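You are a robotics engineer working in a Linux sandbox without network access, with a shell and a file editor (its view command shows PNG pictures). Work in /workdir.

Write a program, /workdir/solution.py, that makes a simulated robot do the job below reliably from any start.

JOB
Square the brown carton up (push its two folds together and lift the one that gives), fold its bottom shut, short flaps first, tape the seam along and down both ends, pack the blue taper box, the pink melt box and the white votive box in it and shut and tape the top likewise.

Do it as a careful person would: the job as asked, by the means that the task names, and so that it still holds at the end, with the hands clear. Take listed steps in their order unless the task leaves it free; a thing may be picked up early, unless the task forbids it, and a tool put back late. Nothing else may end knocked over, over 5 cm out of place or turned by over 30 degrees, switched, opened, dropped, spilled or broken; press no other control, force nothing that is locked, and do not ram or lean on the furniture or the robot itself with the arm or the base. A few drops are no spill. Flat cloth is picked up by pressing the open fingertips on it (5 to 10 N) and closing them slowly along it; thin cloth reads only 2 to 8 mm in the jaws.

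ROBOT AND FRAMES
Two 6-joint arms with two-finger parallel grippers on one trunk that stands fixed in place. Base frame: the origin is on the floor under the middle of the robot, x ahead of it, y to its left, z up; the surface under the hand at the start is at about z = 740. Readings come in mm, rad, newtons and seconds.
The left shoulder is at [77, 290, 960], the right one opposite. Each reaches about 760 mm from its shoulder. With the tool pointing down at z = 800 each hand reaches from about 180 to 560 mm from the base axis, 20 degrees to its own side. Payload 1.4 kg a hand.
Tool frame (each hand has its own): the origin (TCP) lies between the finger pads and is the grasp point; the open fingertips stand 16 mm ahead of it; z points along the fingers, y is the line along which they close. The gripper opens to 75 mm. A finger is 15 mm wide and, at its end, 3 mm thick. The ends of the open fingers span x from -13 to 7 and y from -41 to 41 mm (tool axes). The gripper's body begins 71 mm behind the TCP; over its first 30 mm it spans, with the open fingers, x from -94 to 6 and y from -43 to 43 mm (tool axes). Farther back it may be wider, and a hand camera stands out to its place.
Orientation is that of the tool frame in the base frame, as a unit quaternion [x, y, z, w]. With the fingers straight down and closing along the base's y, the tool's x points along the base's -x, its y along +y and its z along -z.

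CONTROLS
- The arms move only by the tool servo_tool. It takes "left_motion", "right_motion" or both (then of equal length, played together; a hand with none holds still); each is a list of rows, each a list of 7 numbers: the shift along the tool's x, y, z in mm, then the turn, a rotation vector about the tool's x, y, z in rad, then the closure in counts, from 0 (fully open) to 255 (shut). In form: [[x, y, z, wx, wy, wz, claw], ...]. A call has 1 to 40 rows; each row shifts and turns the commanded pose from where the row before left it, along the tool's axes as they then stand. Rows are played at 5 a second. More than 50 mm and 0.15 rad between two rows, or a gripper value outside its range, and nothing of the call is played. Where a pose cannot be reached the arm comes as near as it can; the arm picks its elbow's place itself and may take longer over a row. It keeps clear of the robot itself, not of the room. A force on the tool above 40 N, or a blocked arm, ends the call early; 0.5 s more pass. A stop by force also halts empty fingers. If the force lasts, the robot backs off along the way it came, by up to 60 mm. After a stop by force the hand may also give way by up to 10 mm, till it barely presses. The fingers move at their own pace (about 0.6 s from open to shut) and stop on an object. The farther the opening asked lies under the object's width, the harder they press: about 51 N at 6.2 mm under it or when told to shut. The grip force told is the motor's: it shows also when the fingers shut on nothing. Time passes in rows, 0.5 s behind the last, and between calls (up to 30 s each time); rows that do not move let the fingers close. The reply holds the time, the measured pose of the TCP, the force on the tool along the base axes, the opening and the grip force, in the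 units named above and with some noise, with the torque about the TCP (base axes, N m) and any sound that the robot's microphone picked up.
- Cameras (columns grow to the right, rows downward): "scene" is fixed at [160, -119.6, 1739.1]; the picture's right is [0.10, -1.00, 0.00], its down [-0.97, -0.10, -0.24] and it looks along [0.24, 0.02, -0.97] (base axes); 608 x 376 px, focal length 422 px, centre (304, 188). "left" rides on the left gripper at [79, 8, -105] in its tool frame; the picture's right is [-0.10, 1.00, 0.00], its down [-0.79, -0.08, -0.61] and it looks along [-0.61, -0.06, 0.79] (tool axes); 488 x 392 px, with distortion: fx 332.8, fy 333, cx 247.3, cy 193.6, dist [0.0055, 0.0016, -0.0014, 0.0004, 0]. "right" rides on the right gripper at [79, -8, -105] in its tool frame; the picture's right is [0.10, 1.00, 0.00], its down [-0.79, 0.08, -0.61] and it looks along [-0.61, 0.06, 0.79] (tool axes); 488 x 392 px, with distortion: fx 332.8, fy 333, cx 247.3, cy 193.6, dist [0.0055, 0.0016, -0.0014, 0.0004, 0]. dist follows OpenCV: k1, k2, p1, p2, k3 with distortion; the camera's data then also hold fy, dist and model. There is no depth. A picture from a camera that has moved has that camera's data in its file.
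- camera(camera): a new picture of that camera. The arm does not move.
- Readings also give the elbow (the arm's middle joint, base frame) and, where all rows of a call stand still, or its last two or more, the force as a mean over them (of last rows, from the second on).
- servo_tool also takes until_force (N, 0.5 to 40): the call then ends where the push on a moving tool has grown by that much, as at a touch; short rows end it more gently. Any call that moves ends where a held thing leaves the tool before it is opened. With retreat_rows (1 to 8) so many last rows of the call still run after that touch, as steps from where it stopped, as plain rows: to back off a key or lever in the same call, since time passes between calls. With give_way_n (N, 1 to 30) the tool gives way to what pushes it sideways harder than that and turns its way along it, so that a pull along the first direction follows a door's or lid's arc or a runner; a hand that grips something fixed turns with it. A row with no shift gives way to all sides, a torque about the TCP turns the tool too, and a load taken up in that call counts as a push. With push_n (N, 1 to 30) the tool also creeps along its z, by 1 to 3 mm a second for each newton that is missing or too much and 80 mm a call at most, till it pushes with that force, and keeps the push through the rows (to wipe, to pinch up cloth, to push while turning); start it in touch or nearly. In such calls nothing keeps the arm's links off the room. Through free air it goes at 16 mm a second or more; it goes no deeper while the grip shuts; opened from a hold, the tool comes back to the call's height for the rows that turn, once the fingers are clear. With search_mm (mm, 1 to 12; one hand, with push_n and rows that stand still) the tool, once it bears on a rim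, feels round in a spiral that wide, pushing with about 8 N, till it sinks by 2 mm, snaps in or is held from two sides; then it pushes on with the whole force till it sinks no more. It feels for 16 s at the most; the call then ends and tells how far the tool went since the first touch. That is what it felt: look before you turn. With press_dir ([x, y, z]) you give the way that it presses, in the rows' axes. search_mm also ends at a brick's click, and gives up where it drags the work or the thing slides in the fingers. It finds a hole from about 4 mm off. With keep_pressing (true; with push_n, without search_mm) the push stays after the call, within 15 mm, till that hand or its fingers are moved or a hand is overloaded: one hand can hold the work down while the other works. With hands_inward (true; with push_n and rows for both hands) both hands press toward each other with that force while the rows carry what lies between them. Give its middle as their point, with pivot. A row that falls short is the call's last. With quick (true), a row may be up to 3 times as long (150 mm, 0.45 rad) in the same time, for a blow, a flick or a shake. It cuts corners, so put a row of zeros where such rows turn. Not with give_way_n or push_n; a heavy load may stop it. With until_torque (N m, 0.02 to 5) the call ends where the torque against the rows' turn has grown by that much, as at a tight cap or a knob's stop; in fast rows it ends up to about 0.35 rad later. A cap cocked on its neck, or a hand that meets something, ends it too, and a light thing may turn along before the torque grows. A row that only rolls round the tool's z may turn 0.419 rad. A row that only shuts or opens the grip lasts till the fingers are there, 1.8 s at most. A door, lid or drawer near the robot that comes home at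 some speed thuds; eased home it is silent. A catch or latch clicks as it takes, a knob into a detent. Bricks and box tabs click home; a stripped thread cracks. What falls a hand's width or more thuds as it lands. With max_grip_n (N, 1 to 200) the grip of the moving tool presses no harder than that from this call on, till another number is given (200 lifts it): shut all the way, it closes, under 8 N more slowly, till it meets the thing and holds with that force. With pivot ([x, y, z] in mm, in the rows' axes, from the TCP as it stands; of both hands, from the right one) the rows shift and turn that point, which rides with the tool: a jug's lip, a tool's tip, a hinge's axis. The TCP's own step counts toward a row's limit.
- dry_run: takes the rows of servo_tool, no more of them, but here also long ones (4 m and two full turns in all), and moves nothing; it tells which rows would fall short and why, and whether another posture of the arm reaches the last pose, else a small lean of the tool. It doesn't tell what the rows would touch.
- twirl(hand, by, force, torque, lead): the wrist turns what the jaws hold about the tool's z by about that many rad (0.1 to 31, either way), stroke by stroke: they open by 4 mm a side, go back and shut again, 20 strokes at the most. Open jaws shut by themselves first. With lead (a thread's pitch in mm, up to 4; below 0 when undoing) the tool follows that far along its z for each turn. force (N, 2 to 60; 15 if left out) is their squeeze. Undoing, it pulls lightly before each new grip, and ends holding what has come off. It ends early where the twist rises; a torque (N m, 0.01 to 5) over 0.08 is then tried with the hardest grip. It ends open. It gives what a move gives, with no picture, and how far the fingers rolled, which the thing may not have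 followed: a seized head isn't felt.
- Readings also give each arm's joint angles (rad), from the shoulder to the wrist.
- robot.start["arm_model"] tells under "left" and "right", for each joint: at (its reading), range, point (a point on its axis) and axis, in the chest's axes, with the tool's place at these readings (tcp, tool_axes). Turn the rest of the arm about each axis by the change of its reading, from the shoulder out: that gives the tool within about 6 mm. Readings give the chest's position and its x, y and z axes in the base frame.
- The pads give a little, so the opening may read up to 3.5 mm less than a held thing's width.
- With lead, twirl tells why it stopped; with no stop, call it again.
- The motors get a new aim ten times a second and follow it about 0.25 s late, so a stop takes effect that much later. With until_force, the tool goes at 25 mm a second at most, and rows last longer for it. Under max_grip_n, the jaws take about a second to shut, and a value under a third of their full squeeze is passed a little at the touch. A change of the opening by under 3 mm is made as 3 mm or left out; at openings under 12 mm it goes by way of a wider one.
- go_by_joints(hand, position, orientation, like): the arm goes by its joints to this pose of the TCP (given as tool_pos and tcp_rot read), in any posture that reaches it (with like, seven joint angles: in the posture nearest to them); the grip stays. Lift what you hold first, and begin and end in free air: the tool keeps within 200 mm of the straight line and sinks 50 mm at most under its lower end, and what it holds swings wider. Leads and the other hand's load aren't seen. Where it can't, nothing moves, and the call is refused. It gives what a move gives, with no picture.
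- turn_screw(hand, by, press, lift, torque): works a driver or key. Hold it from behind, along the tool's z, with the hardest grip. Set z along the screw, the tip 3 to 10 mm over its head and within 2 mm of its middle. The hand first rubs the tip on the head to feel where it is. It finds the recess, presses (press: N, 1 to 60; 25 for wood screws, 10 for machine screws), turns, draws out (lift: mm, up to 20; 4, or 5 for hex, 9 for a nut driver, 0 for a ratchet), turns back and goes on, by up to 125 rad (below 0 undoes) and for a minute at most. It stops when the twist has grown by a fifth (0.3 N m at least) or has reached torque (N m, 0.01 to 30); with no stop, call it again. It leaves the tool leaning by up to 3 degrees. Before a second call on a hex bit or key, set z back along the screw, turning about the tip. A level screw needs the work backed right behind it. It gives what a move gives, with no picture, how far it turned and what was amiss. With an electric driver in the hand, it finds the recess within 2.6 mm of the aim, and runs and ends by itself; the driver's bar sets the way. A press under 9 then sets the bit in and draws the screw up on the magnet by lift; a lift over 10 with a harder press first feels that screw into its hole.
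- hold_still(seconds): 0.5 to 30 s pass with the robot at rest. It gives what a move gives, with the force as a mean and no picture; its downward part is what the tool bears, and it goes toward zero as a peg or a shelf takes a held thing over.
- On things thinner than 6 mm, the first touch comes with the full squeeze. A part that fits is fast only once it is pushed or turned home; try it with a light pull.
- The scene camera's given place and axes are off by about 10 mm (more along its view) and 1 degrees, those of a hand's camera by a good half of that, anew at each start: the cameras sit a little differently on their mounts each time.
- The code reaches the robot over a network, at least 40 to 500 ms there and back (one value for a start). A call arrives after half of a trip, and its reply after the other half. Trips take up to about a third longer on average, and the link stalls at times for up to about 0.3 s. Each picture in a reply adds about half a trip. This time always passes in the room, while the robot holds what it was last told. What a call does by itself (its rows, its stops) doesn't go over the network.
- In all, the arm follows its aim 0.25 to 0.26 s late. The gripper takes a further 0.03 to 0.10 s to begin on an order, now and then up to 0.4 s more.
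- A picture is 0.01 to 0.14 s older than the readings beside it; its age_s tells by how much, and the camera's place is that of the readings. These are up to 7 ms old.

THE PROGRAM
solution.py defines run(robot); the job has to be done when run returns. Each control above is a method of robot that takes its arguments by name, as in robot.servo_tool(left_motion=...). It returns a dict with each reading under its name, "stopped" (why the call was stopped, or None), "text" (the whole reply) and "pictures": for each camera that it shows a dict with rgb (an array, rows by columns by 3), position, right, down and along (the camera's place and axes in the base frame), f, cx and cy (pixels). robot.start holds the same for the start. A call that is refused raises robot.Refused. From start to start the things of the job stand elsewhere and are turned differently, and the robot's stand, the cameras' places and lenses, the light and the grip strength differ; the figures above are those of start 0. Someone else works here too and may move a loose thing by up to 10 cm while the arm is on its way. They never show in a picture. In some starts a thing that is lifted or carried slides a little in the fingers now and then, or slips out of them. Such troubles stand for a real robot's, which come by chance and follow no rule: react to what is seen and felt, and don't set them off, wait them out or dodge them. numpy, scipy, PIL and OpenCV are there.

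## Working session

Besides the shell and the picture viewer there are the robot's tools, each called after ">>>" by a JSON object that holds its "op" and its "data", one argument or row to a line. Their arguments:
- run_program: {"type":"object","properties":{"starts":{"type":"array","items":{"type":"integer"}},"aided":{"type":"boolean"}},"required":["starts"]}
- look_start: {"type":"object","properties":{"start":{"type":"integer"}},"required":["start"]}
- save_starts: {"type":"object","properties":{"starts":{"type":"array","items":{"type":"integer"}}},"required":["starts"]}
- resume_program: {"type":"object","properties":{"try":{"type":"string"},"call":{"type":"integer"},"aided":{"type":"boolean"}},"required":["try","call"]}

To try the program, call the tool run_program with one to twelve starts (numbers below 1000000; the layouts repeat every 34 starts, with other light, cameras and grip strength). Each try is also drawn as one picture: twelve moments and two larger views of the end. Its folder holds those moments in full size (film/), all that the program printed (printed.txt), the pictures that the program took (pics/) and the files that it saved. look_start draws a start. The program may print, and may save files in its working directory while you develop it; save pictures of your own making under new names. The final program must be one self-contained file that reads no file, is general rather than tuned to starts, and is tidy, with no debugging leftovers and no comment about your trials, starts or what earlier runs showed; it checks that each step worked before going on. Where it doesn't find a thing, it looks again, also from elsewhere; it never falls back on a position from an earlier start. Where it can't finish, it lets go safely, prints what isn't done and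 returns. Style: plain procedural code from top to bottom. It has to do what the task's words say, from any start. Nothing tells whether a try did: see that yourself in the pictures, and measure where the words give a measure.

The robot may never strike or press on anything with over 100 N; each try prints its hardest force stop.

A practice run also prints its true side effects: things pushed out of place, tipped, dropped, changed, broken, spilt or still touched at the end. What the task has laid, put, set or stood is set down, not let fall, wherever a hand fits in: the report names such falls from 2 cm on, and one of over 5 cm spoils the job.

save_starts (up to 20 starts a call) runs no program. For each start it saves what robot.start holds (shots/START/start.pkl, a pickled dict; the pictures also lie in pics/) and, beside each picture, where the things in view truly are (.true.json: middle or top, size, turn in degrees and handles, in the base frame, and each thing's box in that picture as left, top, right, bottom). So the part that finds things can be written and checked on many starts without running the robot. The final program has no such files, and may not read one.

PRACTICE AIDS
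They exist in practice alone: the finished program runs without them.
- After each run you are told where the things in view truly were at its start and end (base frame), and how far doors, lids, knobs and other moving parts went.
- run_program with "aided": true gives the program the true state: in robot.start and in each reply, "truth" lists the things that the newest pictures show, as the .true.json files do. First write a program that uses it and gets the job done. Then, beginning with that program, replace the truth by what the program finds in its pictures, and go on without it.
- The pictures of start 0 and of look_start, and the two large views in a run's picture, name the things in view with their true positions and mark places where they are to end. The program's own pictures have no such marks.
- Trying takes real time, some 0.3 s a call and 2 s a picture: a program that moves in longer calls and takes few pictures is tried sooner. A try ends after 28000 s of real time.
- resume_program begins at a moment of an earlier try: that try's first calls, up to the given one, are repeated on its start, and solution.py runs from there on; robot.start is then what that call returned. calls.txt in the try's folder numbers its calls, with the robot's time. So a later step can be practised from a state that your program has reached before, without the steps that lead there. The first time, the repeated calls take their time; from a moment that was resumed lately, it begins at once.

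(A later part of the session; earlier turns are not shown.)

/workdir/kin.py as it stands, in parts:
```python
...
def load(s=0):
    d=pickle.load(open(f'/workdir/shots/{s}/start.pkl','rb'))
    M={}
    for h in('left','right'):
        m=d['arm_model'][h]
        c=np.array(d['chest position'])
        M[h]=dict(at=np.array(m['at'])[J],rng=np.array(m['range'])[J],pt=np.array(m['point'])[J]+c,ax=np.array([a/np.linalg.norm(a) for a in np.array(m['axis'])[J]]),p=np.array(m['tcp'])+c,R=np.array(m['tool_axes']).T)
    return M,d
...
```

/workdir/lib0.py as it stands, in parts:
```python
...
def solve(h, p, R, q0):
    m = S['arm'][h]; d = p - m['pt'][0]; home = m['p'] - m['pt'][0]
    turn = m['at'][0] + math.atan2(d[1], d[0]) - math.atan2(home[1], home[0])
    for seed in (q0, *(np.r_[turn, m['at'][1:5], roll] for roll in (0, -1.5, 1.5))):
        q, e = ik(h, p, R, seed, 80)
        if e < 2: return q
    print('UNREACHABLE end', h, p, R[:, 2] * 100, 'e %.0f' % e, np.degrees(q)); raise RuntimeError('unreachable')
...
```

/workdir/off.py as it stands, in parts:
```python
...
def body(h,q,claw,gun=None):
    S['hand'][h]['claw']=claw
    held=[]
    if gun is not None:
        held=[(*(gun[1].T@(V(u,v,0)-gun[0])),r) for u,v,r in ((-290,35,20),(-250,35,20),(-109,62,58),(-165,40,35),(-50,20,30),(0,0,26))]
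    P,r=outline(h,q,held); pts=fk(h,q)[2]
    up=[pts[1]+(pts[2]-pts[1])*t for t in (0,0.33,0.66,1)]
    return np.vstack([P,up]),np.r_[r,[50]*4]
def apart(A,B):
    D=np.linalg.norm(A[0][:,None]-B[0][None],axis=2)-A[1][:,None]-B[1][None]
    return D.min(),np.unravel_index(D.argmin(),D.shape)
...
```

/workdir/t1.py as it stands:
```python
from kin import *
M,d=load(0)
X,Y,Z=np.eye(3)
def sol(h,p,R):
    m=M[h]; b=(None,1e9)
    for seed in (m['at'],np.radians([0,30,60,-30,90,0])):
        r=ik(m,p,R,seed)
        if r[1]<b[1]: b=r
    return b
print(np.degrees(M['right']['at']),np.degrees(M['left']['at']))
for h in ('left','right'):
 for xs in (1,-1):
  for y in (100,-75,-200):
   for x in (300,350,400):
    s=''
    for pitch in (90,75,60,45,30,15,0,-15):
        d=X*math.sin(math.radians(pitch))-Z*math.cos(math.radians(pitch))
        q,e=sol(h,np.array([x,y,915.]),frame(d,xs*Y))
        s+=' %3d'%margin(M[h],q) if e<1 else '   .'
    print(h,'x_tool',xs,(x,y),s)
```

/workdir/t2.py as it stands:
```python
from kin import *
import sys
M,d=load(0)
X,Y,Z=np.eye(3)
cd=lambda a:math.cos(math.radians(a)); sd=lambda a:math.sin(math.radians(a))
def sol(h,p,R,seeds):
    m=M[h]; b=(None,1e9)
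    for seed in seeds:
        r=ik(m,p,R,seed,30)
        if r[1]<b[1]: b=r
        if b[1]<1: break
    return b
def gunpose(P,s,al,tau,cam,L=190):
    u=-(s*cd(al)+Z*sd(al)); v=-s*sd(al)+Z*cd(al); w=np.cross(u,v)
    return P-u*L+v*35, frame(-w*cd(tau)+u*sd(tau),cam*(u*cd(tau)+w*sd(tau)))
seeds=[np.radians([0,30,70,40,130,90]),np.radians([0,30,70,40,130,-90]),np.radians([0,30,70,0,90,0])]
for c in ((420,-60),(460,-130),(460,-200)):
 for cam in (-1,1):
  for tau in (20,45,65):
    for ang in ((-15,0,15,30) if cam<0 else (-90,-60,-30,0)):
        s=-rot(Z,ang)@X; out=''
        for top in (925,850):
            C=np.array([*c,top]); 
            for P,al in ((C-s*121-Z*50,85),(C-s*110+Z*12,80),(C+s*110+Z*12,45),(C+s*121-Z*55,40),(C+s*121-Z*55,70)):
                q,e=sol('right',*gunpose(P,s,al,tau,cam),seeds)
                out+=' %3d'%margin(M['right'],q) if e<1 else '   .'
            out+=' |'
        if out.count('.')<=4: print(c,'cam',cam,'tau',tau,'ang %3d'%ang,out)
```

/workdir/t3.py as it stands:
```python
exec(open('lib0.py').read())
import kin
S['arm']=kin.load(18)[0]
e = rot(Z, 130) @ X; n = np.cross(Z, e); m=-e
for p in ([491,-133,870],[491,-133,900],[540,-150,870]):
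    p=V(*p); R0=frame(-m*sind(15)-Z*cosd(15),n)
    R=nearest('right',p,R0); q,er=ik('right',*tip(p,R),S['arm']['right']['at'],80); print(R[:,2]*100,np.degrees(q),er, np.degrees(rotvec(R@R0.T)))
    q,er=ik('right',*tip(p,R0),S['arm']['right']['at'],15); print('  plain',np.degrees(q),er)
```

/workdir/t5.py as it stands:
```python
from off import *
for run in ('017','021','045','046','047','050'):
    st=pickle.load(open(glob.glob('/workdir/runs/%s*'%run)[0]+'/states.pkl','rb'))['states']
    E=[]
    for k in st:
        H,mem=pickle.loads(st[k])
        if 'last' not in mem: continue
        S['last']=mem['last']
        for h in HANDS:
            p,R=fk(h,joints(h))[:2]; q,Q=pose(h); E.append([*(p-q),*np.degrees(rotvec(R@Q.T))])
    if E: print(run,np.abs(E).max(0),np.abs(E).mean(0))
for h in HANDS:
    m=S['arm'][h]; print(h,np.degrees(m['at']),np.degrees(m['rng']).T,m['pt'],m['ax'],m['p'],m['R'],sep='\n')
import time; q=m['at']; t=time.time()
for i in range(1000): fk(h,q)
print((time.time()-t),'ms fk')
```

View /workdir/view/m.png

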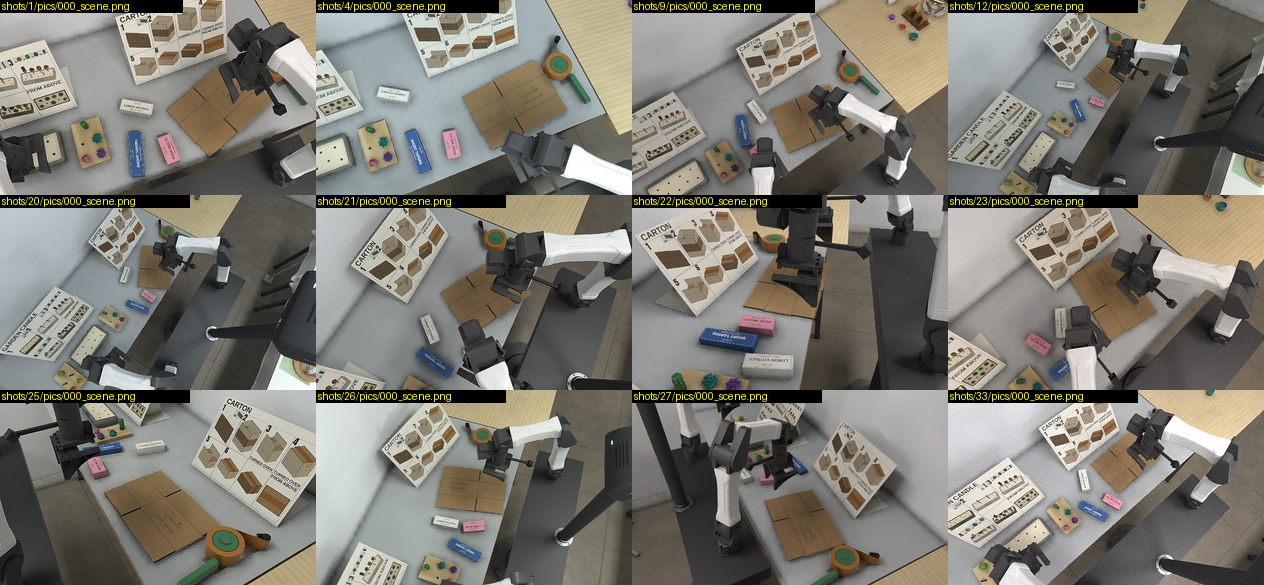

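```bash
mkdir -p /workdir/src /workdir/old && cd /workdir && cp lib0.py lib1.py body*.py t?.py an?.py lg.py old/ && rm -f body_*.py t1.py t2.py t3.py t5.py an?.py lg.py && cat > src/a_motion.py <<'EOF'
"""Squares up a carton, tapes its bottom, packs three boxes into it and tapes its top.

Lengths are in mm, angles in degrees (joint readings in rad) and forces in newtons.
"""
import math

import cv2
import numpy as np
from scipy.optimize import least_squares
from scipy.spatial.transform import Rotation

HANDS = ('left', 'right')
X, Y, Z = np.eye(3)
TABLE = 740.0

LINK = {}   # the robot and its newest readings
ARM = {}    # for each hand: its kinematic model
HAND = {}   # for each hand: what it was last told and what it holds
ROOM = {}   # what has been found in the room


class Trouble(Exception):
    """A step did not work."""


# ---------------------------------------------------------------- geometry

def vec(*values):
    return np.array(values, float)


def cos(degrees):
    return math.cos(math.radians(degrees))


def sin(degrees):
    return math.sin(math.radians(degrees))


def norm(v):
    return float(np.linalg.norm(v))


def unit(v):
    return np.asarray(v, float) / norm(v)


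def level(point):
    """The place on the table under a point."""
    return vec(point[0], point[1], TABLE)


def heading(degrees):
    return vec(cos(degrees), sin(degrees), 0)


def bearing(v):
    return math.degrees(math.atan2(v[1], v[0]))


def wrap(degrees, period=360):
    return (degrees + period / 2) % period - period / 2


def frame(z, x):
    """Axes with the given z, and with x as near the given one as it can be."""
    z = unit(z)
    x = unit(x - z * (x @ z))
    return np.column_stack([x, np.cross(z, x), z])


def matrix(turn):
    return cv2.Rodrigues(np.asarray(turn, float))[0]


def rotvec(R):
    return Rotation.from_matrix(R).as_rotvec()


def about(axis, degrees):
    return matrix(unit(axis) * math.radians(degrees))


def between(a, b, share):
    return a[0] + (b[0] - a[0]) * share, a[1] @ matrix(rotvec(a[1].T @ b[1]) * share)


def steps(a, b, shift, turn):
    """How many steps of at most this shift and turn (rad) lead from one pose to another."""
    return max(1, math.ceil(max(norm(a[0] - b[0]) / shift, norm(rotvec(a[1].T @ b[1])) / turn) - 1e-6))


# ---------------------------------------------------------------- kinematics

JOINTS = [0, 1, 3, 4, 5, 6]
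TIP = vec(-3, 0, 16)                                      # middle of the fingertips, tool frame
FRICTION = np.radians([0.4, 1.0, 1.05, 1.3, 1.0, 0.85])   # how far each joint trails its command
STIFFNESS = vec(80, 80, 80, 10, 10, 10)                   # N m / rad


def load_arms(start):
    chest = vec(*start['chest position'])
    for hand in HANDS:
        model = start['arm_model'][hand]
        ARM[hand] = dict(at=np.array(model['at'])[JOINTS], range=np.array(model['range'])[JOINTS],
                         points=np.array(model['point'])[JOINTS] + chest,
                         axes=np.array([unit(a) for a in np.array(model['axis'])[JOINTS]]),
                         p=vec(*model['tcp']) + chest, R=np.array(model['tool_axes']).T)
        HAND[hand] = dict(trail=np.zeros(6), claw=0, push=None, load=None, held=[])
        adopt(hand)


def forward(hand, q):
    """Tool position, tool axes, joint points and joint axes at the joint angles q."""
    arm = ARM[hand]
    R, shift, points, axes = np.eye(3), np.zeros(3), [], []
    for point, axis, angle in zip(arm['points'], arm['axes'], q - arm['at']):
        points.append(R @ point + shift)
        axes.append(R @ axis)
        R = R @ matrix(axis * angle)
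        shift = points[-1] - R @ point
    return R @ arm['p'] + shift, R @ arm['R'], np.array(points), np.array(axes)


def inverse(hand, p, R, q, rounds=40):
    """Joint angles near q that reach a pose, and by how much they miss it."""
    low, high = ARM[hand]['range'].T
    for _ in range(rounds):
        now, axes_now, points, axes = forward(hand, q)
        miss = np.r_[p - now, 200 * rotvec(R @ axes_now.T)]
        if norm(miss) < 0.1:
            break
        slope = np.vstack([np.cross(axes, now - points).T, 200 * axes.T])
        change = np.linalg.solve(slope.T @ slope + 30 * np.eye(6), slope.T @ miss)
        q = np.clip(q + change * min(1, 0.4 / np.abs(change).max()), low + 0.02, high - 0.02)
    return q, norm(miss)


def shoulder(hand):
    return ARM[hand]['points'][0]


def facing(hand, p, roll=0.0):
    """Joint angles with the arm turned toward a point and the hand pointing down."""
    turn = math.radians(bearing(p - shoulder(hand))) * ARM[hand]['axes'][0][2]
    return vec(turn, 0.4, 1.4, 1.0, math.pi / 2, roll)


def posture(hand, p, R):
    """Joint angles that reach a pose, or None."""
    for roll in (0, -1.5, 1.5):
        q, miss = inverse(hand, p, R, facing(hand, p, roll), 30)
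        if miss < 1:
            return q
    return None


def nearest(hand, point, R, on=TIP, weights=(1, 1, 1), margin=8):
    """The axes nearest to R in which the arm brings the tool's point `on` to `point`."""
    low, high = ARM[hand]['range'].T
    low, high = low + np.radians(margin + vec(0, 0, 14, 0, 0, 0)), high - math.radians(margin)
    weigh = 40 * np.diag(weights) @ R.T

    def miss(q):
        p, axes = forward(hand, q)[:2]
        return np.r_[p + axes @ on - point, weigh @ rotvec(axes @ R.T)]

    def slope(q):
        p, tool_axes, points, axes = forward(hand, q)
        return np.vstack([np.cross(axes, p + tool_axes @ on - points).T, weigh @ axes.T])

    fit = least_squares(miss, facing(hand, point), slope, (low, high), xtol=1e-3, ftol=1e-4, max_nfev=60)
    return forward(hand, fit.x)[1]


# ---------------------------------------------------------------- motion

def call(control, **arguments):
    reply = getattr(LINK['robot'], control)(**arguments)
    if 'left_tool_pos' in reply:
        LINK['now'] = reply
    return reply


def joints(hand):
    return np.array(LINK['now'][hand + '_joint angles'])[JOINTS]


def pose(hand):
    now = LINK['now']
    return vec(*now[hand + '_tool_pos']), Rotation.from_quat(now[hand + '_tcp_rot']).as_matrix()


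def place(hand, on=TIP):
    p, R = pose(hand)
    return p + R @ on


def opening(hand):
    return LINK['now'][hand + '_gripper_width']


def way(point, R, force=None, gap=None, on=TIP):
    """A waypoint: the tool's point `on` lies at `point` and pushes with `force`, the jaws `gap` apart."""
    return (point - R @ on, R, None if gap is None else round(255 * (1 - gap / 75)),
            None if force is None else (force, on))


def command(hand, q, trail, push):
    """The pose to ask for so that the soft joints come to q and the tool pushes as wanted."""
    p, R, points, axes = forward(hand, q)
    torque = np.zeros(6)
    for burden in (HAND[hand]['load'], push):
        if burden is not None:
            torque += np.cross(axes, p + R @ burden[1] - points) @ burden[0] / 1000
    low, high = ARM[hand]['range'].T
    return forward(hand, np.clip(q + FRICTION * trail + torque / STIFFNESS, low + 0.005, high - 0.005))[:2]


def adopt(hand, normals=(), on=TIP):
    """Lets the next move start from where the hand has got to, so that it makes up what is missing.

    Along the normals of what the point `on` presses against, the aim stays, and so does the force.
    """
    state = HAND[hand]
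    p, R = pose(hand)
    for normal in normals:
        p = p + normal * (normal @ (state['goal'][0] + state['goal'][1] @ on - p - R @ on))
    state['q'] = inverse(hand, p, R, joints(hand))[0]
    state['goal'] = p, R
    state['aim'] = command(hand, state['q'], state['trail'], state['push'])


def blend(a, b, share):
    if a is None and b is None:
        return None
    a, b = a or (0 * b[0], b[1]), b or (0 * a[0], a[1])
    return a[0] + (b[0] - a[0]) * share, a[1] + (b[1] - a[1]) * share


def plan(ways, shift, turn, swing):
    """The states that the hands pass through, one for each row."""
    states = {hand: [dict(HAND[hand])] for hand in ways}
    for index in range(len(next(iter(ways.values())))):
        starts = {hand: states[hand][-1] for hand in ways}
        ends = {hand: (*ways[hand][index], None, None)[:4] for hand in ways}
        count = max(steps(starts[hand]['goal'], ends[hand], shift, turn) for hand in ways)
        if swing:
            arcs = {hand: posture(hand, *ends[hand][:2]) for hand in ways}
            if any(q is None for q in arcs.values()):
                raise Trouble('a pose is out of reach')
            count = max(count, *(int(np.abs(arcs[hand] - starts[hand]['q']).max() / (1.3 * turn)) for hand in ways))
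        for share in np.arange(1, count + 1) / count:
            news = {}
            for hand in ways:
                start, last, (_, _, claw, push) = starts[hand], states[hand][-1], ends[hand]
                if swing:
                    goal = forward(hand, start['q'] + (arcs[hand] - start['q']) * share)[:2]
                else:
                    goal = between(start['goal'], ends[hand], share)
                q, miss = inverse(hand, *goal, last['q'])
                if miss > 20:
                    raise Trouble('a pose is out of reach')
                trail = np.clip(last['trail'] + (q - last['q']) / 0.003, -1, 1)
                push = blend(start['push'], push, share)
                news[hand] = dict(last, goal=goal, q=q, trail=trail, push=push, aim=command(hand, q, trail, push),
                                  claw=start['claw'] if claw is None else claw)
            parts = max(steps(states[hand][-1]['aim'], news[hand]['aim'], 48, 0.145) for hand in ways)
            for hand, new in news.items():
                aim = states[hand][-1]['aim']
                states[hand] += [dict(new, aim=between(aim, new['aim'], (k + 1) / parts)) for k in range(parts)]
    return states


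def row(a, b, claw):
    return [*(a[1].T @ (b[0] - a[0])).tolist(), *rotvec(a[1].T @ b[1]).tolist(), claw]


def play(ways, shift=30, turn=0.11, rest=1, swing=False, **options):
    """Plays each hand's waypoints, in straight lines or (swing) by the joints. True if it got through."""
    states = plan(ways, shift, turn, swing)
    for hand in ways:
        states[hand] += states[hand][-1:] * rest
    for first in range(0, len(states[hand]) - 1, 40):
        parts = {hand: states[hand][first:first + 41] for hand in ways}
        rows = {hand + '_motion': [row(a['aim'], b['aim'], b['claw']) for a, b in zip(part, part[1:])]
                for hand, part in parts.items()}
        reply = call('servo_tool', **rows, **options)
        for hand, part in parts.items():
            HAND[hand] = dict(part[-1])
        if reply['stopped'] or 'out of reach' in reply['text']:
            for hand in ways:
                if 'is now the measured' in reply['text']:
                    HAND[hand].update(trail=np.zeros(6), push=None)
                adopt(hand)
            return False
    return True


def move(ways, tries=0, within=2.0, **options):
    """Like play, but from where the hands are, and with further tries till the readings show the last poses."""
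    for _ in range(tries + 1):
        for hand in ways:
            adopt(hand)
        if not play(ways, **options):
            return False
        options['swing'] = False
        ways = {hand: path[-1:] for hand, path in ways.items() if steps(pose(hand), path[-1], within, within / 100) > 1}
        if not ways:
            break
    return True


def grip(hand, gap, force=200):
    """Works the jaws in place and gives their opening."""
    state = HAND[hand]
    state['claw'] = round(255 * (1 - gap / 75))
    call('servo_tool', **{hand + '_motion': [[0] * 6 + [state['claw']]] * 3}, max_grip_n=force)
    return opening(hand)


def creep(hand, point, R, within=1.0, tries=5):
    """Brings the fingertips onto a point by the readings, in steps smaller than the joints' friction."""
    state = HAND[hand]
    for _ in range(tries):
        if norm(place(hand) - point) < within:
            break
        q = joints(hand)
        change = inverse(hand, point - R @ TIP, R, q)[0] - inverse(hand, *pose(hand), q)[0]
        change[np.abs(change) < np.radians([0.08, 0.08, 0.08, 0.15, 0.15, 0.4])] = 0
        trail = np.where(change == 0, state['trail'], state['trail'] + 0.7 * (np.sign(change) - state['trail']))
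        a, b = command(hand, q, state['trail'], None), command(hand, q + 0.9 * change, trail, None)
        path = [a, between(a, b, 0.5), b, b]
        call('servo_tool', **{hand + '_motion': [row(u, v, state['claw']) for u, v in zip(path, path[1:])]})
        moved = (joints(hand) - q) * np.sign(change) > np.maximum(0.25 * np.abs(change), np.radians(0.06))
        state['trail'] = np.where(moved, np.sign(change), np.clip(trail + 0.9 * change / FRICTION, -1, 1))
        adopt(hand)


# ---------------------------------------------------------------- ways through free air

FINGER = [(-3, 0, 8, 10), (-15, 3, -20, 22), (-15, 12, -55, 25), (-50, 12, -60, 25), (-80, 15, -62, 20)]
PALM = [(-44, 0, -110, 45), (-44, 0, -170, 45), (40, 0, -120, 12), (93, 0, -118, 22)]


def balls(hand, q, gap=None):
    """Middles and radii of balls that fill the hand, what it holds and the forearm."""
    p, R, points, _ = forward(hand, q)
    half = (75 * (1 - HAND[hand]['claw'] / 255) if gap is None else gap) / 2
    fingers = [(x, side * (half + y), z, r) for side in (-1, 1) for x, y, z, r in FINGER]
    tool = np.array(fingers + PALM + HAND[hand]['held'], float)
    forearm = [points[2] + (points[3] - points[2]) * share for share in (0.3, 0.55, 0.8, 1)] + [points[4]]
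    return np.vstack([p + tool[:, :3] @ R.T, forearm]), np.r_[tool[:, 3], [45] * 5]


def clearance(hand, q, gap=None):
    """How far the arm stays from the table, the robot's shelf and the carton."""
    middles, radii = balls(hand, q, gap)
    room = middles[:, 2] - TABLE
    for middle, along, half, top in [(vec(60, 0, 0), X, (100, 500), 870), *ROOM.get('blocks', [])]:
        offset = middles - middle
        out = np.column_stack([np.abs(offset @ along) - half[0], np.abs(offset @ np.cross(Z, along)) - half[1],
                               middles[:, 2] - top])
        room = np.minimum(room, np.linalg.norm(np.maximum(out, 0), axis=1) + np.minimum(out.max(axis=1), 0))
    return (room - radii).min()


def raised(hand, q, rise):
    """Joint angles that hold the tool higher up, turned as little as may be."""
    p, R = forward(hand, q)[:2]
    up, miss = inverse(hand, p + Z * rise, R, q, 15)
    if miss < 1 and up[2] > min(q[2], 0.6) - 0.01 and abs(up[3]) < max(1.42, abs(q[3]) + 0.01):
        return up
    up = q.copy()
    for _ in range(12):
        now, _, points, axes = forward(hand, up)
        slope = np.cross(axes, now - points).T[:, :3]
        up[:3] += 0.7 * np.linalg.solve(slope.T @ slope + 100 * np.eye(3), slope.T @ (p + Z * rise - now))
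        up[2] = max(up[2], min(q[2], 0.6))
    low, high = ARM[hand]['range'].T
    return np.clip(up, low + 0.05, high - 0.05)


def route(hand, end):
    """Waypoints that lead up, over and down to a pose."""
    first, last = joints(hand), posture(hand, *end[:2])
    if last is None:
        raise Trouble('a pose is out of reach')
    rises = range(0, 281, 40)
    ups, downs = ({rise: raised(hand, q, rise) for rise in rises} for q in (first, last))
    spare = [clearance(hand, q) - 3 for q in (first, last)]
    low = [forward(hand, q)[0][2] - 3 for q in (first, last)]
    best = None
    for up, down in sorted(((a, b) for a in rises for b in rises), key=sum):
        worst = 0
        for share in np.linspace(0, 1, 17):
            q = ups[up] + (downs[down] - ups[up]) * share
            need = min(25, spare[0] + 100 * share + up, spare[1] + 100 * (1 - share) + down)
            height = min(TABLE + 130, low[0] + 900 * share + up, low[1] + 900 * (1 - share) + down)
            worst = min(worst, clearance(hand, q) - need, forward(hand, q)[0][2] - height)
            if best is not None and worst <= best[0]:
                break
        if best is None or worst > best[0]:
            best = worst, [forward(hand, q)[:2] for q, rise in ((ups[up], up), (downs[down], down)) if rise]
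        if worst >= 0:
            break
    return best[1] + [end]


def travel(hand, end, tries=0):
    """Goes through free air to a waypoint."""
    if move({hand: route(hand, end)}, tries, swing=True):
        return
    if not (park(hand) and move({hand: route(hand, end)}, tries, swing=True)):
        raise Trouble('the %s arm was held up on its way' % hand)


def park(*hands):
    """Turns the arms aside, out of the scene camera's view of the table."""
    ways = {}
    for hand in hands or HANDS:
        out = heading(70 if hand == 'left' else -70)
        end = level(shoulder(hand)) + out * 290 + Z * 300, frame(out * sin(20) - Z * cos(20), -out)
        if norm(pose(hand)[0] - end[0]) > 40:
            ways[hand] = route(hand, end)
    count = max(map(len, ways.values()), default=0)
    return not ways or move({hand: path + path[-1:] * (count - len(path)) for hand, path in ways.items()},
                            shift=45, turn=0.13, rest=0, swing=True)
EOF
cat > src/dev.py <<'EOF'


# ======== dev harness
import pickle, glob, os, json, time, sys
np.set_printoptions(precision=1, suppress=True, linewidth=170)
DEV = dict(n=0, states={}, truth={}, seen={}, loud=0)
def ints(v): return '(' + ','.join('%d' % round(a) for a in v) + ')'
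def notes(r):
    return ' | '.join(l for l in r['text'].split('\n') if l and not l.startswith(('stops so far', 'left_', 'right_', 'time_s', 'chest', 'left joints', 'right joints', 'truth')))
def _truth(r):
    if isinstance(r.get('truth'), list):
        DEV['seen'] = {t['name']: t for t in r['truth']}; DEV['truth'].update(DEV['seen'])
def keep():
    DEV['states'][DEV['n']] = pickle.dumps((HAND, ROOM, {k: v for k, v in LINK['now'].items() if k not in ('pictures', 'arm_model')}, DEV['truth']))
def dump():
    keep(); pickle.dump(dict(states=DEV['states'], arm=ARM), open('states.pkl', 'wb'))
_call = call
def call(control, **kw):
    if 'before' in DEV and DEV['before'] != DEV['n']: pass
    r = _call(control, **kw); DEV['n'] += 1; _truth(r)
    if control != 'camera' and notes(r): print('   #%d' % DEV['n'], notes(r)[:200])
    return r
_play = play
def play(ways, *a, **kw):
    if not DEV.get('inmove'): keep()
    ok = _play(ways, *a, **kw); keep()
    if DEV['loud']:
        out = '#%d' % DEV['n']
        for h in ways:
            q, Q = pose(h); p, R = ways[h][-1][:2]
            out += ' %s %s e%s r%s F%s w%.0f' % (h[0].upper(), ints(p + R @ TIP), ints(q + Q @ TIP - p - R @ TIP), ints(np.degrees(rotvec(Q @ R.T))), ints(LINK['now'][h + '_ft_force']), opening(h))
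        print(out, end=''); state()
    return ok
def state(tag=''):
    out = ' ' + (tag and '#%d %ds %s' % (DEV['n'], LINK['now']['time_s'], tag))
    for k, t in sorted(DEV['seen'].items()):
        if k == 'brown carton': out += ' root%s y%d t%d' % (ints(t['centre']), t['yaw'], t['tilt'])
        elif k.startswith('brown carton') and 'now' in t and abs(t['now']) > 2.5 and 'back wall' not in k: out += ' %s=%d' % (''.join(w[0] for w in k.split()[2:]), t['now'])
        elif 'gun' in k and DEV.get('gun') or ' box' in k and DEV.get('boxes'): out += ' %s%s y%d t%d' % (k[0].upper(), ints(t['centre']), t['yaw'], t['tilt'])
    print(out); keep()
def begin(robot, run=None, n=0):
    LINK.update(robot=robot, now=robot.start); DEV['n'] = n
    if run:
        old = pickle.load(open(glob.glob('/workdir/runs/%s_*' % run)[0] + '/states.pkl', 'rb'))
        ARM.update(old['arm']); DEV['states'] = {k: v for k, v in old['states'].items() if k <= n}
        if n not in DEV['states']: print('WARNING: state of call', max(DEV['states']))
        hand, room, now, DEV['truth'] = pickle.loads(DEV['states'][max(DEV['states'])]); HAND.update(hand); ROOM.update(room)
        if 'left_tool_pos' not in robot.start: LINK['now'] = now
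    else: load_arms(robot.start)
    _truth(robot.start)
def run(robot):
    import traceback
    try: body(robot)
    except Exception: print(traceback.format_exc()[-700:])
    dump()
def snap(*names):
    for n in names: call('camera', camera=n)
    keep()
def ang(n): return DEV['truth'].get('brown carton ' + n, {}).get('now')
def true_shear(): return ang('left wall') if 'brown carton left wall' in DEV['seen'] else ang('right wall') if 'brown carton right wall' in DEV['seen'] else 180 - ang('back wall')
def true_carton():
    t = DEV['truth']['brown carton']; e = heading(t['yaw']); phi = true_shear(); r = vec(*t['centre'])
    up = r[2] < 830
    d = about(Z, -phi if up else phi) @ e; k = np.cross(Z, e) * (-1 if up else 1)
    c = r + d * 75 + k * 1.75
    yaw = 135 + wrap(t['yaw'] - 135, 180)
    return dict(middle=level(c), yaw=yaw, shear=wrap(bearing(d) - yaw - 90, 180), rim=r[2] + 50.5)
def true_gun():
    t = DEV['truth']['green tape gun']
    return vec(*t['centre']) + about(Z, t['yaw']) @ vec(141, -52, 0), about(Z, t['yaw'])
EOF
cat runs/046_start18/printed.txt | cut -c1-160 | head -24; cat runs/045_start18/printed.txt | cut -c1-150 | head -60
```

```text
    root(526,-55,866) y127 t90 bbf=-10 fbf=49 lbf=88 lw=87 rbf=84 rw=87
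   back root(526,-55,866) y127 t90 bbf=-10 fbf=49 lbf=88 lw=87 rbf=84 rw=87
   (-2,76,33) e(-3,0,1) F(3,-5,11) root(529,-53,866) y127 t90 bbf=-12 fbf=49 lbf=88 lw=87 rbf=84 rw=87
   (16,74,33) e(-3,0,3) F(-5,0,10) root(532,-51,866) y127 t90 btf=-4 fbf=49 ftf=3 lbf=88 lw=87 rbf=84 rw=87
   (34,68,33) e(7,3,5) F(-7,2,9) root(533,-51,866) y127 t90 bbf=18 btf=-4 fbf=47 ftf=3 lbf=88 lw=88 rbf=85 rw=88
   (49,58,33) e(14,8,-18) F(0,1,10) root(522,-55,866) y127 t90 bbf=59 btf=4 fbf=50 lbf=87 lw=89 rbf=87 rw=89
   (62,44,33) e(1,1,-3) F(-5,3,5) root(522,-55,866) y127 t90 bbf=59 btf=4 fbf=51 lbf=87 lw=89 rbf=87 rw=89
   (71,28,33) e(-10,-6,0) F(-3,2,8) root(522,-55,866) y127 t90 bbf=69 btf=3 fbf=67 lbf=88 lw=89 rbf=88 rw=89
   (49,9,28) e(-11,-5,9) F(-5,-1,7) root(527,-51,866) y127 t90 bbf=70 fbf=67 ftf=5 lbf=88 lw=89 rbf=88 rw=89
   (50,-1,20) e(-13,-7,7) F(2,-2,12) root(526,-52,866) y127 t90 bbf=90 fbf=69 ftf=4 lbf=90 lw=89 rbf=90 rw=89
   free root(535,-47,866) y125 t90 bbf=46 fbf=49 lbf=87 lw=89 rbf=86 rw=89
#106 L (434,-36,970) e(-6,6,-5) r(2,1,0) F(6,-3,3) w70 
   (42, 70, 0, 4) root(537,-46,866) y124 t90 bbf=54 fbf=54 lbf=87 lw=89 rbf=87 rw=89
#107 L (434,-36,958) e(-7,5,-8) r(2,2,0) F(3,-1,8) w58 
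   (30, 58, 0, 10) root(538,-46,866) y124 t90 bbf=70 fbf=70 lbf=88 lw=89 rbf=88 rw=89
#108 L (434,-36,946) e(-6,7,-3) r(1,2,0) F(-1,1,8) w46 
   (18, 46, 0, 12) root(539,-46,866) y124 t90 bbf=79 fbf=78 lbf=89 lw=89 rbf=89 rw=89
#109 L (434,-36,936) e(-7,5,-3) r(2,2,0) F(-2,2,15) w39 
   (8, 40, 0, 13) root(539,-46,866) y124 t90 bbf=90 fbf=88 lbf=90 lw=89 rbf=90 rw=89
#110 L (434,-36,932) e(-6,6,1) r(1,1,0) F(-1,1,17) w40 
   (4, 40, 0, 14) root(539,-46,866) y124 t90 bbf=90 fbf=88 lbf=90 lw=89 rbf=90 rw=89
#111 L (434,-36,931) e(4,-4,1) r(0,0,0) F(-8,7,16) w40 
   (3, 40, 0, 16) root(550,-56,866) y124 t90 bbf=90 fbf=87 lbf=90 lw=90 rbf=90 rw=90
    root(550,-56,866) y124 t90 bbf=90 fbf=87 lbf=90 lw=90 rbf=90 rw=90
    root(520,-31,866) y130 t90 bbf=-5 lw=83
   right root(520,-31,866) y130 t90 bbf=-5 lw=83 rw=83
   (-2,76,33) e(2,-1,-1) F(2,3,8) root(519,-32,866) y130 t90 bbf=-5 lw=83 rw=83
   (16,74,33) e(0,0,-1) F(3,4,10) root(519,-32,866) y130 t90 bbf=-5 lw=83 rbf=13 rw=83
   (34,68,33) e(3,-7,-7) F(1,1,7) root(519,-35,866) y130 t90 bbf=-5 lw=82 rbf=34 rw=82
   (49,58,33) e(4,-7,-13) F(-4,-2,4) root(519,-34,866) y130 t90 bbf=-6 lw=82 rbf=54 rw=82
   (62,44,33) e(-2,2,1) F(-8,-3,1) root(520,-34,866) y130 t90 bbf=-6 lw=82 rbf=54 rw=82
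   (71,28,33) e(-2,5,2) F(0,-1,6) root(518,-34,866) y129 t90 bbf=-8 lw=84 rbf=67 rw=84
   (49,9,28) e(-6,8,6) F(-9,-2,3) root(517,-33,866) y128 t90 bbf=-8 lw=85 rbf=74 rw=85
   (50,-1,20) e(-1,7,2) F(-1,1,4) root(516,-34,866) y128 t90 bbf=-8 lw=87 rbf=91 rw=87
   (50,-16,15) e(-2,3,-4) F(6,3,5) root(517,-40,866) y127 t90 bbf=-8 lw=87 rbf=115 rw=87
   (46,-34,15) e(0,-4,-5) F(9,3,3) root(517,-40,866) y127 t90 bbf=-8 lw=87 rbf=131 rw=87
   (39,-47,15) e(-1,-3,-2) F(7,2,2) root(517,-40,866) y127 t90 bbf=-8 lw=87 rbf=143 rw=87
   (33,-54,15) e(2,1,3) F(8,2,2) root(515,-33,866) y126 t90 bbf=-8 lw=85 rbf=142 rw=85
   free root(513,-24,866) y126 t90 bbf=-8 lw=87 rbf=93 rw=87
   left root(513,-24,866) y126 t90 bbf=-8 lw=87 rbf=93 rw=87
   (-2,76,33) e(-1,1,-2) F(0,-2,5) root(513,-24,866) y126 t90 bbf=-8 lbf=4 lw=87 rbf=93 rw=87
   (16,74,33) e(-2,2,-4) F(5,0,8) root(513,-24,866) y126 t90 bbf=-8 lbf=19 lw=87 rbf=92 rw=87
   (34,68,33) e(-1,2,-5) F(3,0,5) root(513,-24,866) y126 t90 bbf=-8 lbf=32 lw=87 rbf=80 rw=87
   (49,58,33) e(-3,2,-8) F(0,-1,3) root(512,-23,866) y126 t90 bbf=-8 lbf=47 lw=87 rbf=80 rw=87
   (62,44,33) e(1,-4,-1) F(0,-3,3) root(511,-23,866) y126 t90 bbf=-8 lbf=54 lw=87 rbf=80 rw=87
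   (71,28,33) e(0,-1,-5) F(-7,-8,1) root(512,-22,866) y126 t90 bbf=-8 lbf=72 lw=87 rbf=80 rw=87
   (49,9,28) e(7,-4,8) F(-3,-4,4) root(511,-20,866) y126 t90 bbf=-8 lbf=72 lw=87 rbf=80 rw=87
   (50,-1,20) e(6,-8,6) F(5,2,8) root(509,-19,866) y126 t90 bbf=-8 lbf=92 lw=88 rbf=80 rw=88
   (50,-16,15) e(5,-7,11) F(5,3,12) root(507,-17,866) y126 t90 bbf=-8 lbf=111 lw=89 rbf=80 rw=89
   (46,-34,15) e(-11,12,-4) F(0,0,5) root(507,-17,866) y126 t90 bbf=-8 lbf=134 lw=88 rbf=82 rw=88
   (39,-47,15) e(-7,8,-6) F(-1,1,4) root(514,-25,866) y125 t90 bbf=-8 lbf=146 lw=88 rbf=97 rw=88
   (33,-54,15) e(-1,2,-1) F(-5,0,4) root(522,-35,866) y126 t90 bbf=-8 lbf=147 lw=89 rbf=102 rw=89
   free root(533,-47,866) y127 t90 bbf=-8 lbf=84 lw=88 rbf=80 rw=88
   front root(533,-47,866) y127 t90 bbf=-8 lbf=84 lw=88 rbf=80 rw=88
   (-2,76,33) e(-2,-1,-7) F(-2,4,2) root(533,-47,866) y127 t90 bbf=-8 lbf=84 lw=88 rbf=80 rw=88
   (16,74,33) e(-4,4,-5) F(4,-1,8) root(522,-50,866) y128 t90 bbf=-8 fbf=6 lbf=83 lw=88 rbf=80 rw=88
   (34,68,33) e(2,-2,1) F(0,5,5) root(515,-66,866) y127 t90 bbf=-8 fbf=7 lbf=83 lw=88 rbf=80 rw=88
   (49,58,33) e(8,3,11) F(5,-1,10) root(513,-68,866) y127 t90 bbf=-8 btf=3 fbf=10 ftf=-2 lbf=84 lw=88 rbf=80 rw=88
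   (62,44,33) e(3,1,19) F(0,7,11) root(511,-69,866) y126 t90 bbf=-8 btf=4 fbf=21 ftf=-3 lbf=84 lw=89 rbf=80 rw=89
   (71,28,33) e(8,5,33) F(-3,6,17) root(511,-69,866) y126 t90 bbf=-8 btf=4 fbf=23 ftf=-3 lbf=85 lw=89 rbf=80 rw=89
   (49,9,28) e(-7,-6,-14) F(1,1,19) root(519,-61,866) y126 t90 bbf=-26 btf=2 fbf=90 ftf=2 lbf=90 lw=88 rbf=90 rw=88
   (50,-1,20) e(-4,-3,-2) F(-2,3,11) root(521,-60,866) y126 t90 bbf=-13 fbf=90 ftf=3 lbf=90 lw=88 rbf=90 rw=88
   free root(526,-55,866) y127 t90 bbf=-10 fbf=49 lbf=88 lw=87 rbf=84 rw=87
#87 L (360,-143,1038) e(92,98,10) r(18,-82,-128) F(0,0,-2) w0 left hand out of reach, approached as far as the arm can: row 11 (row 11: the arm can't 
UNREACHABLE left way 0 row 0 of 25 [ 448.1  -48.8 1047.2] [ 34.  -27.9 -89.8] e 22 [ 46.5  47.2  26.1  79.6  93.1 -46.8]
Traceback (most recent call last):
  File "solution.py", line 360, in run
    stroke('left', 'front', s=-25); stroke('left', 'back', s=-25); roof(); look('scene'); state()
                                    ~~~~~~^^^^^^^^^^^^^^^^^^^^^^^
  File "solution.py", line 338, in stroke
    travel(h, *at(-10, 110, 33)[:3], tries=0); go({h: [at(-10, 86, 33)]}, tries=1); state(name)
                                               ~~^^^^^^^^^^^^^^^^^^^^^^^^^^^^^^^^^
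  File "solution.py", line 170, in go
    r = play(ways, free=True, rest=1, quiet=True, **kw)
  File "solution.py", line 133, in play
    print('UNREACHABLE', h, 'way', i, 'row', k, 'of', m, g[0], g[1][:, 2] * 100, 'e %.0f' % e, np.degrees(q)); raise RuntimeError('unreachable')
                                                                                                               ^^^^^^^^^^^^^^^^^^^^^^^^^^^^^^^^^
RuntimeError: unreachable
```

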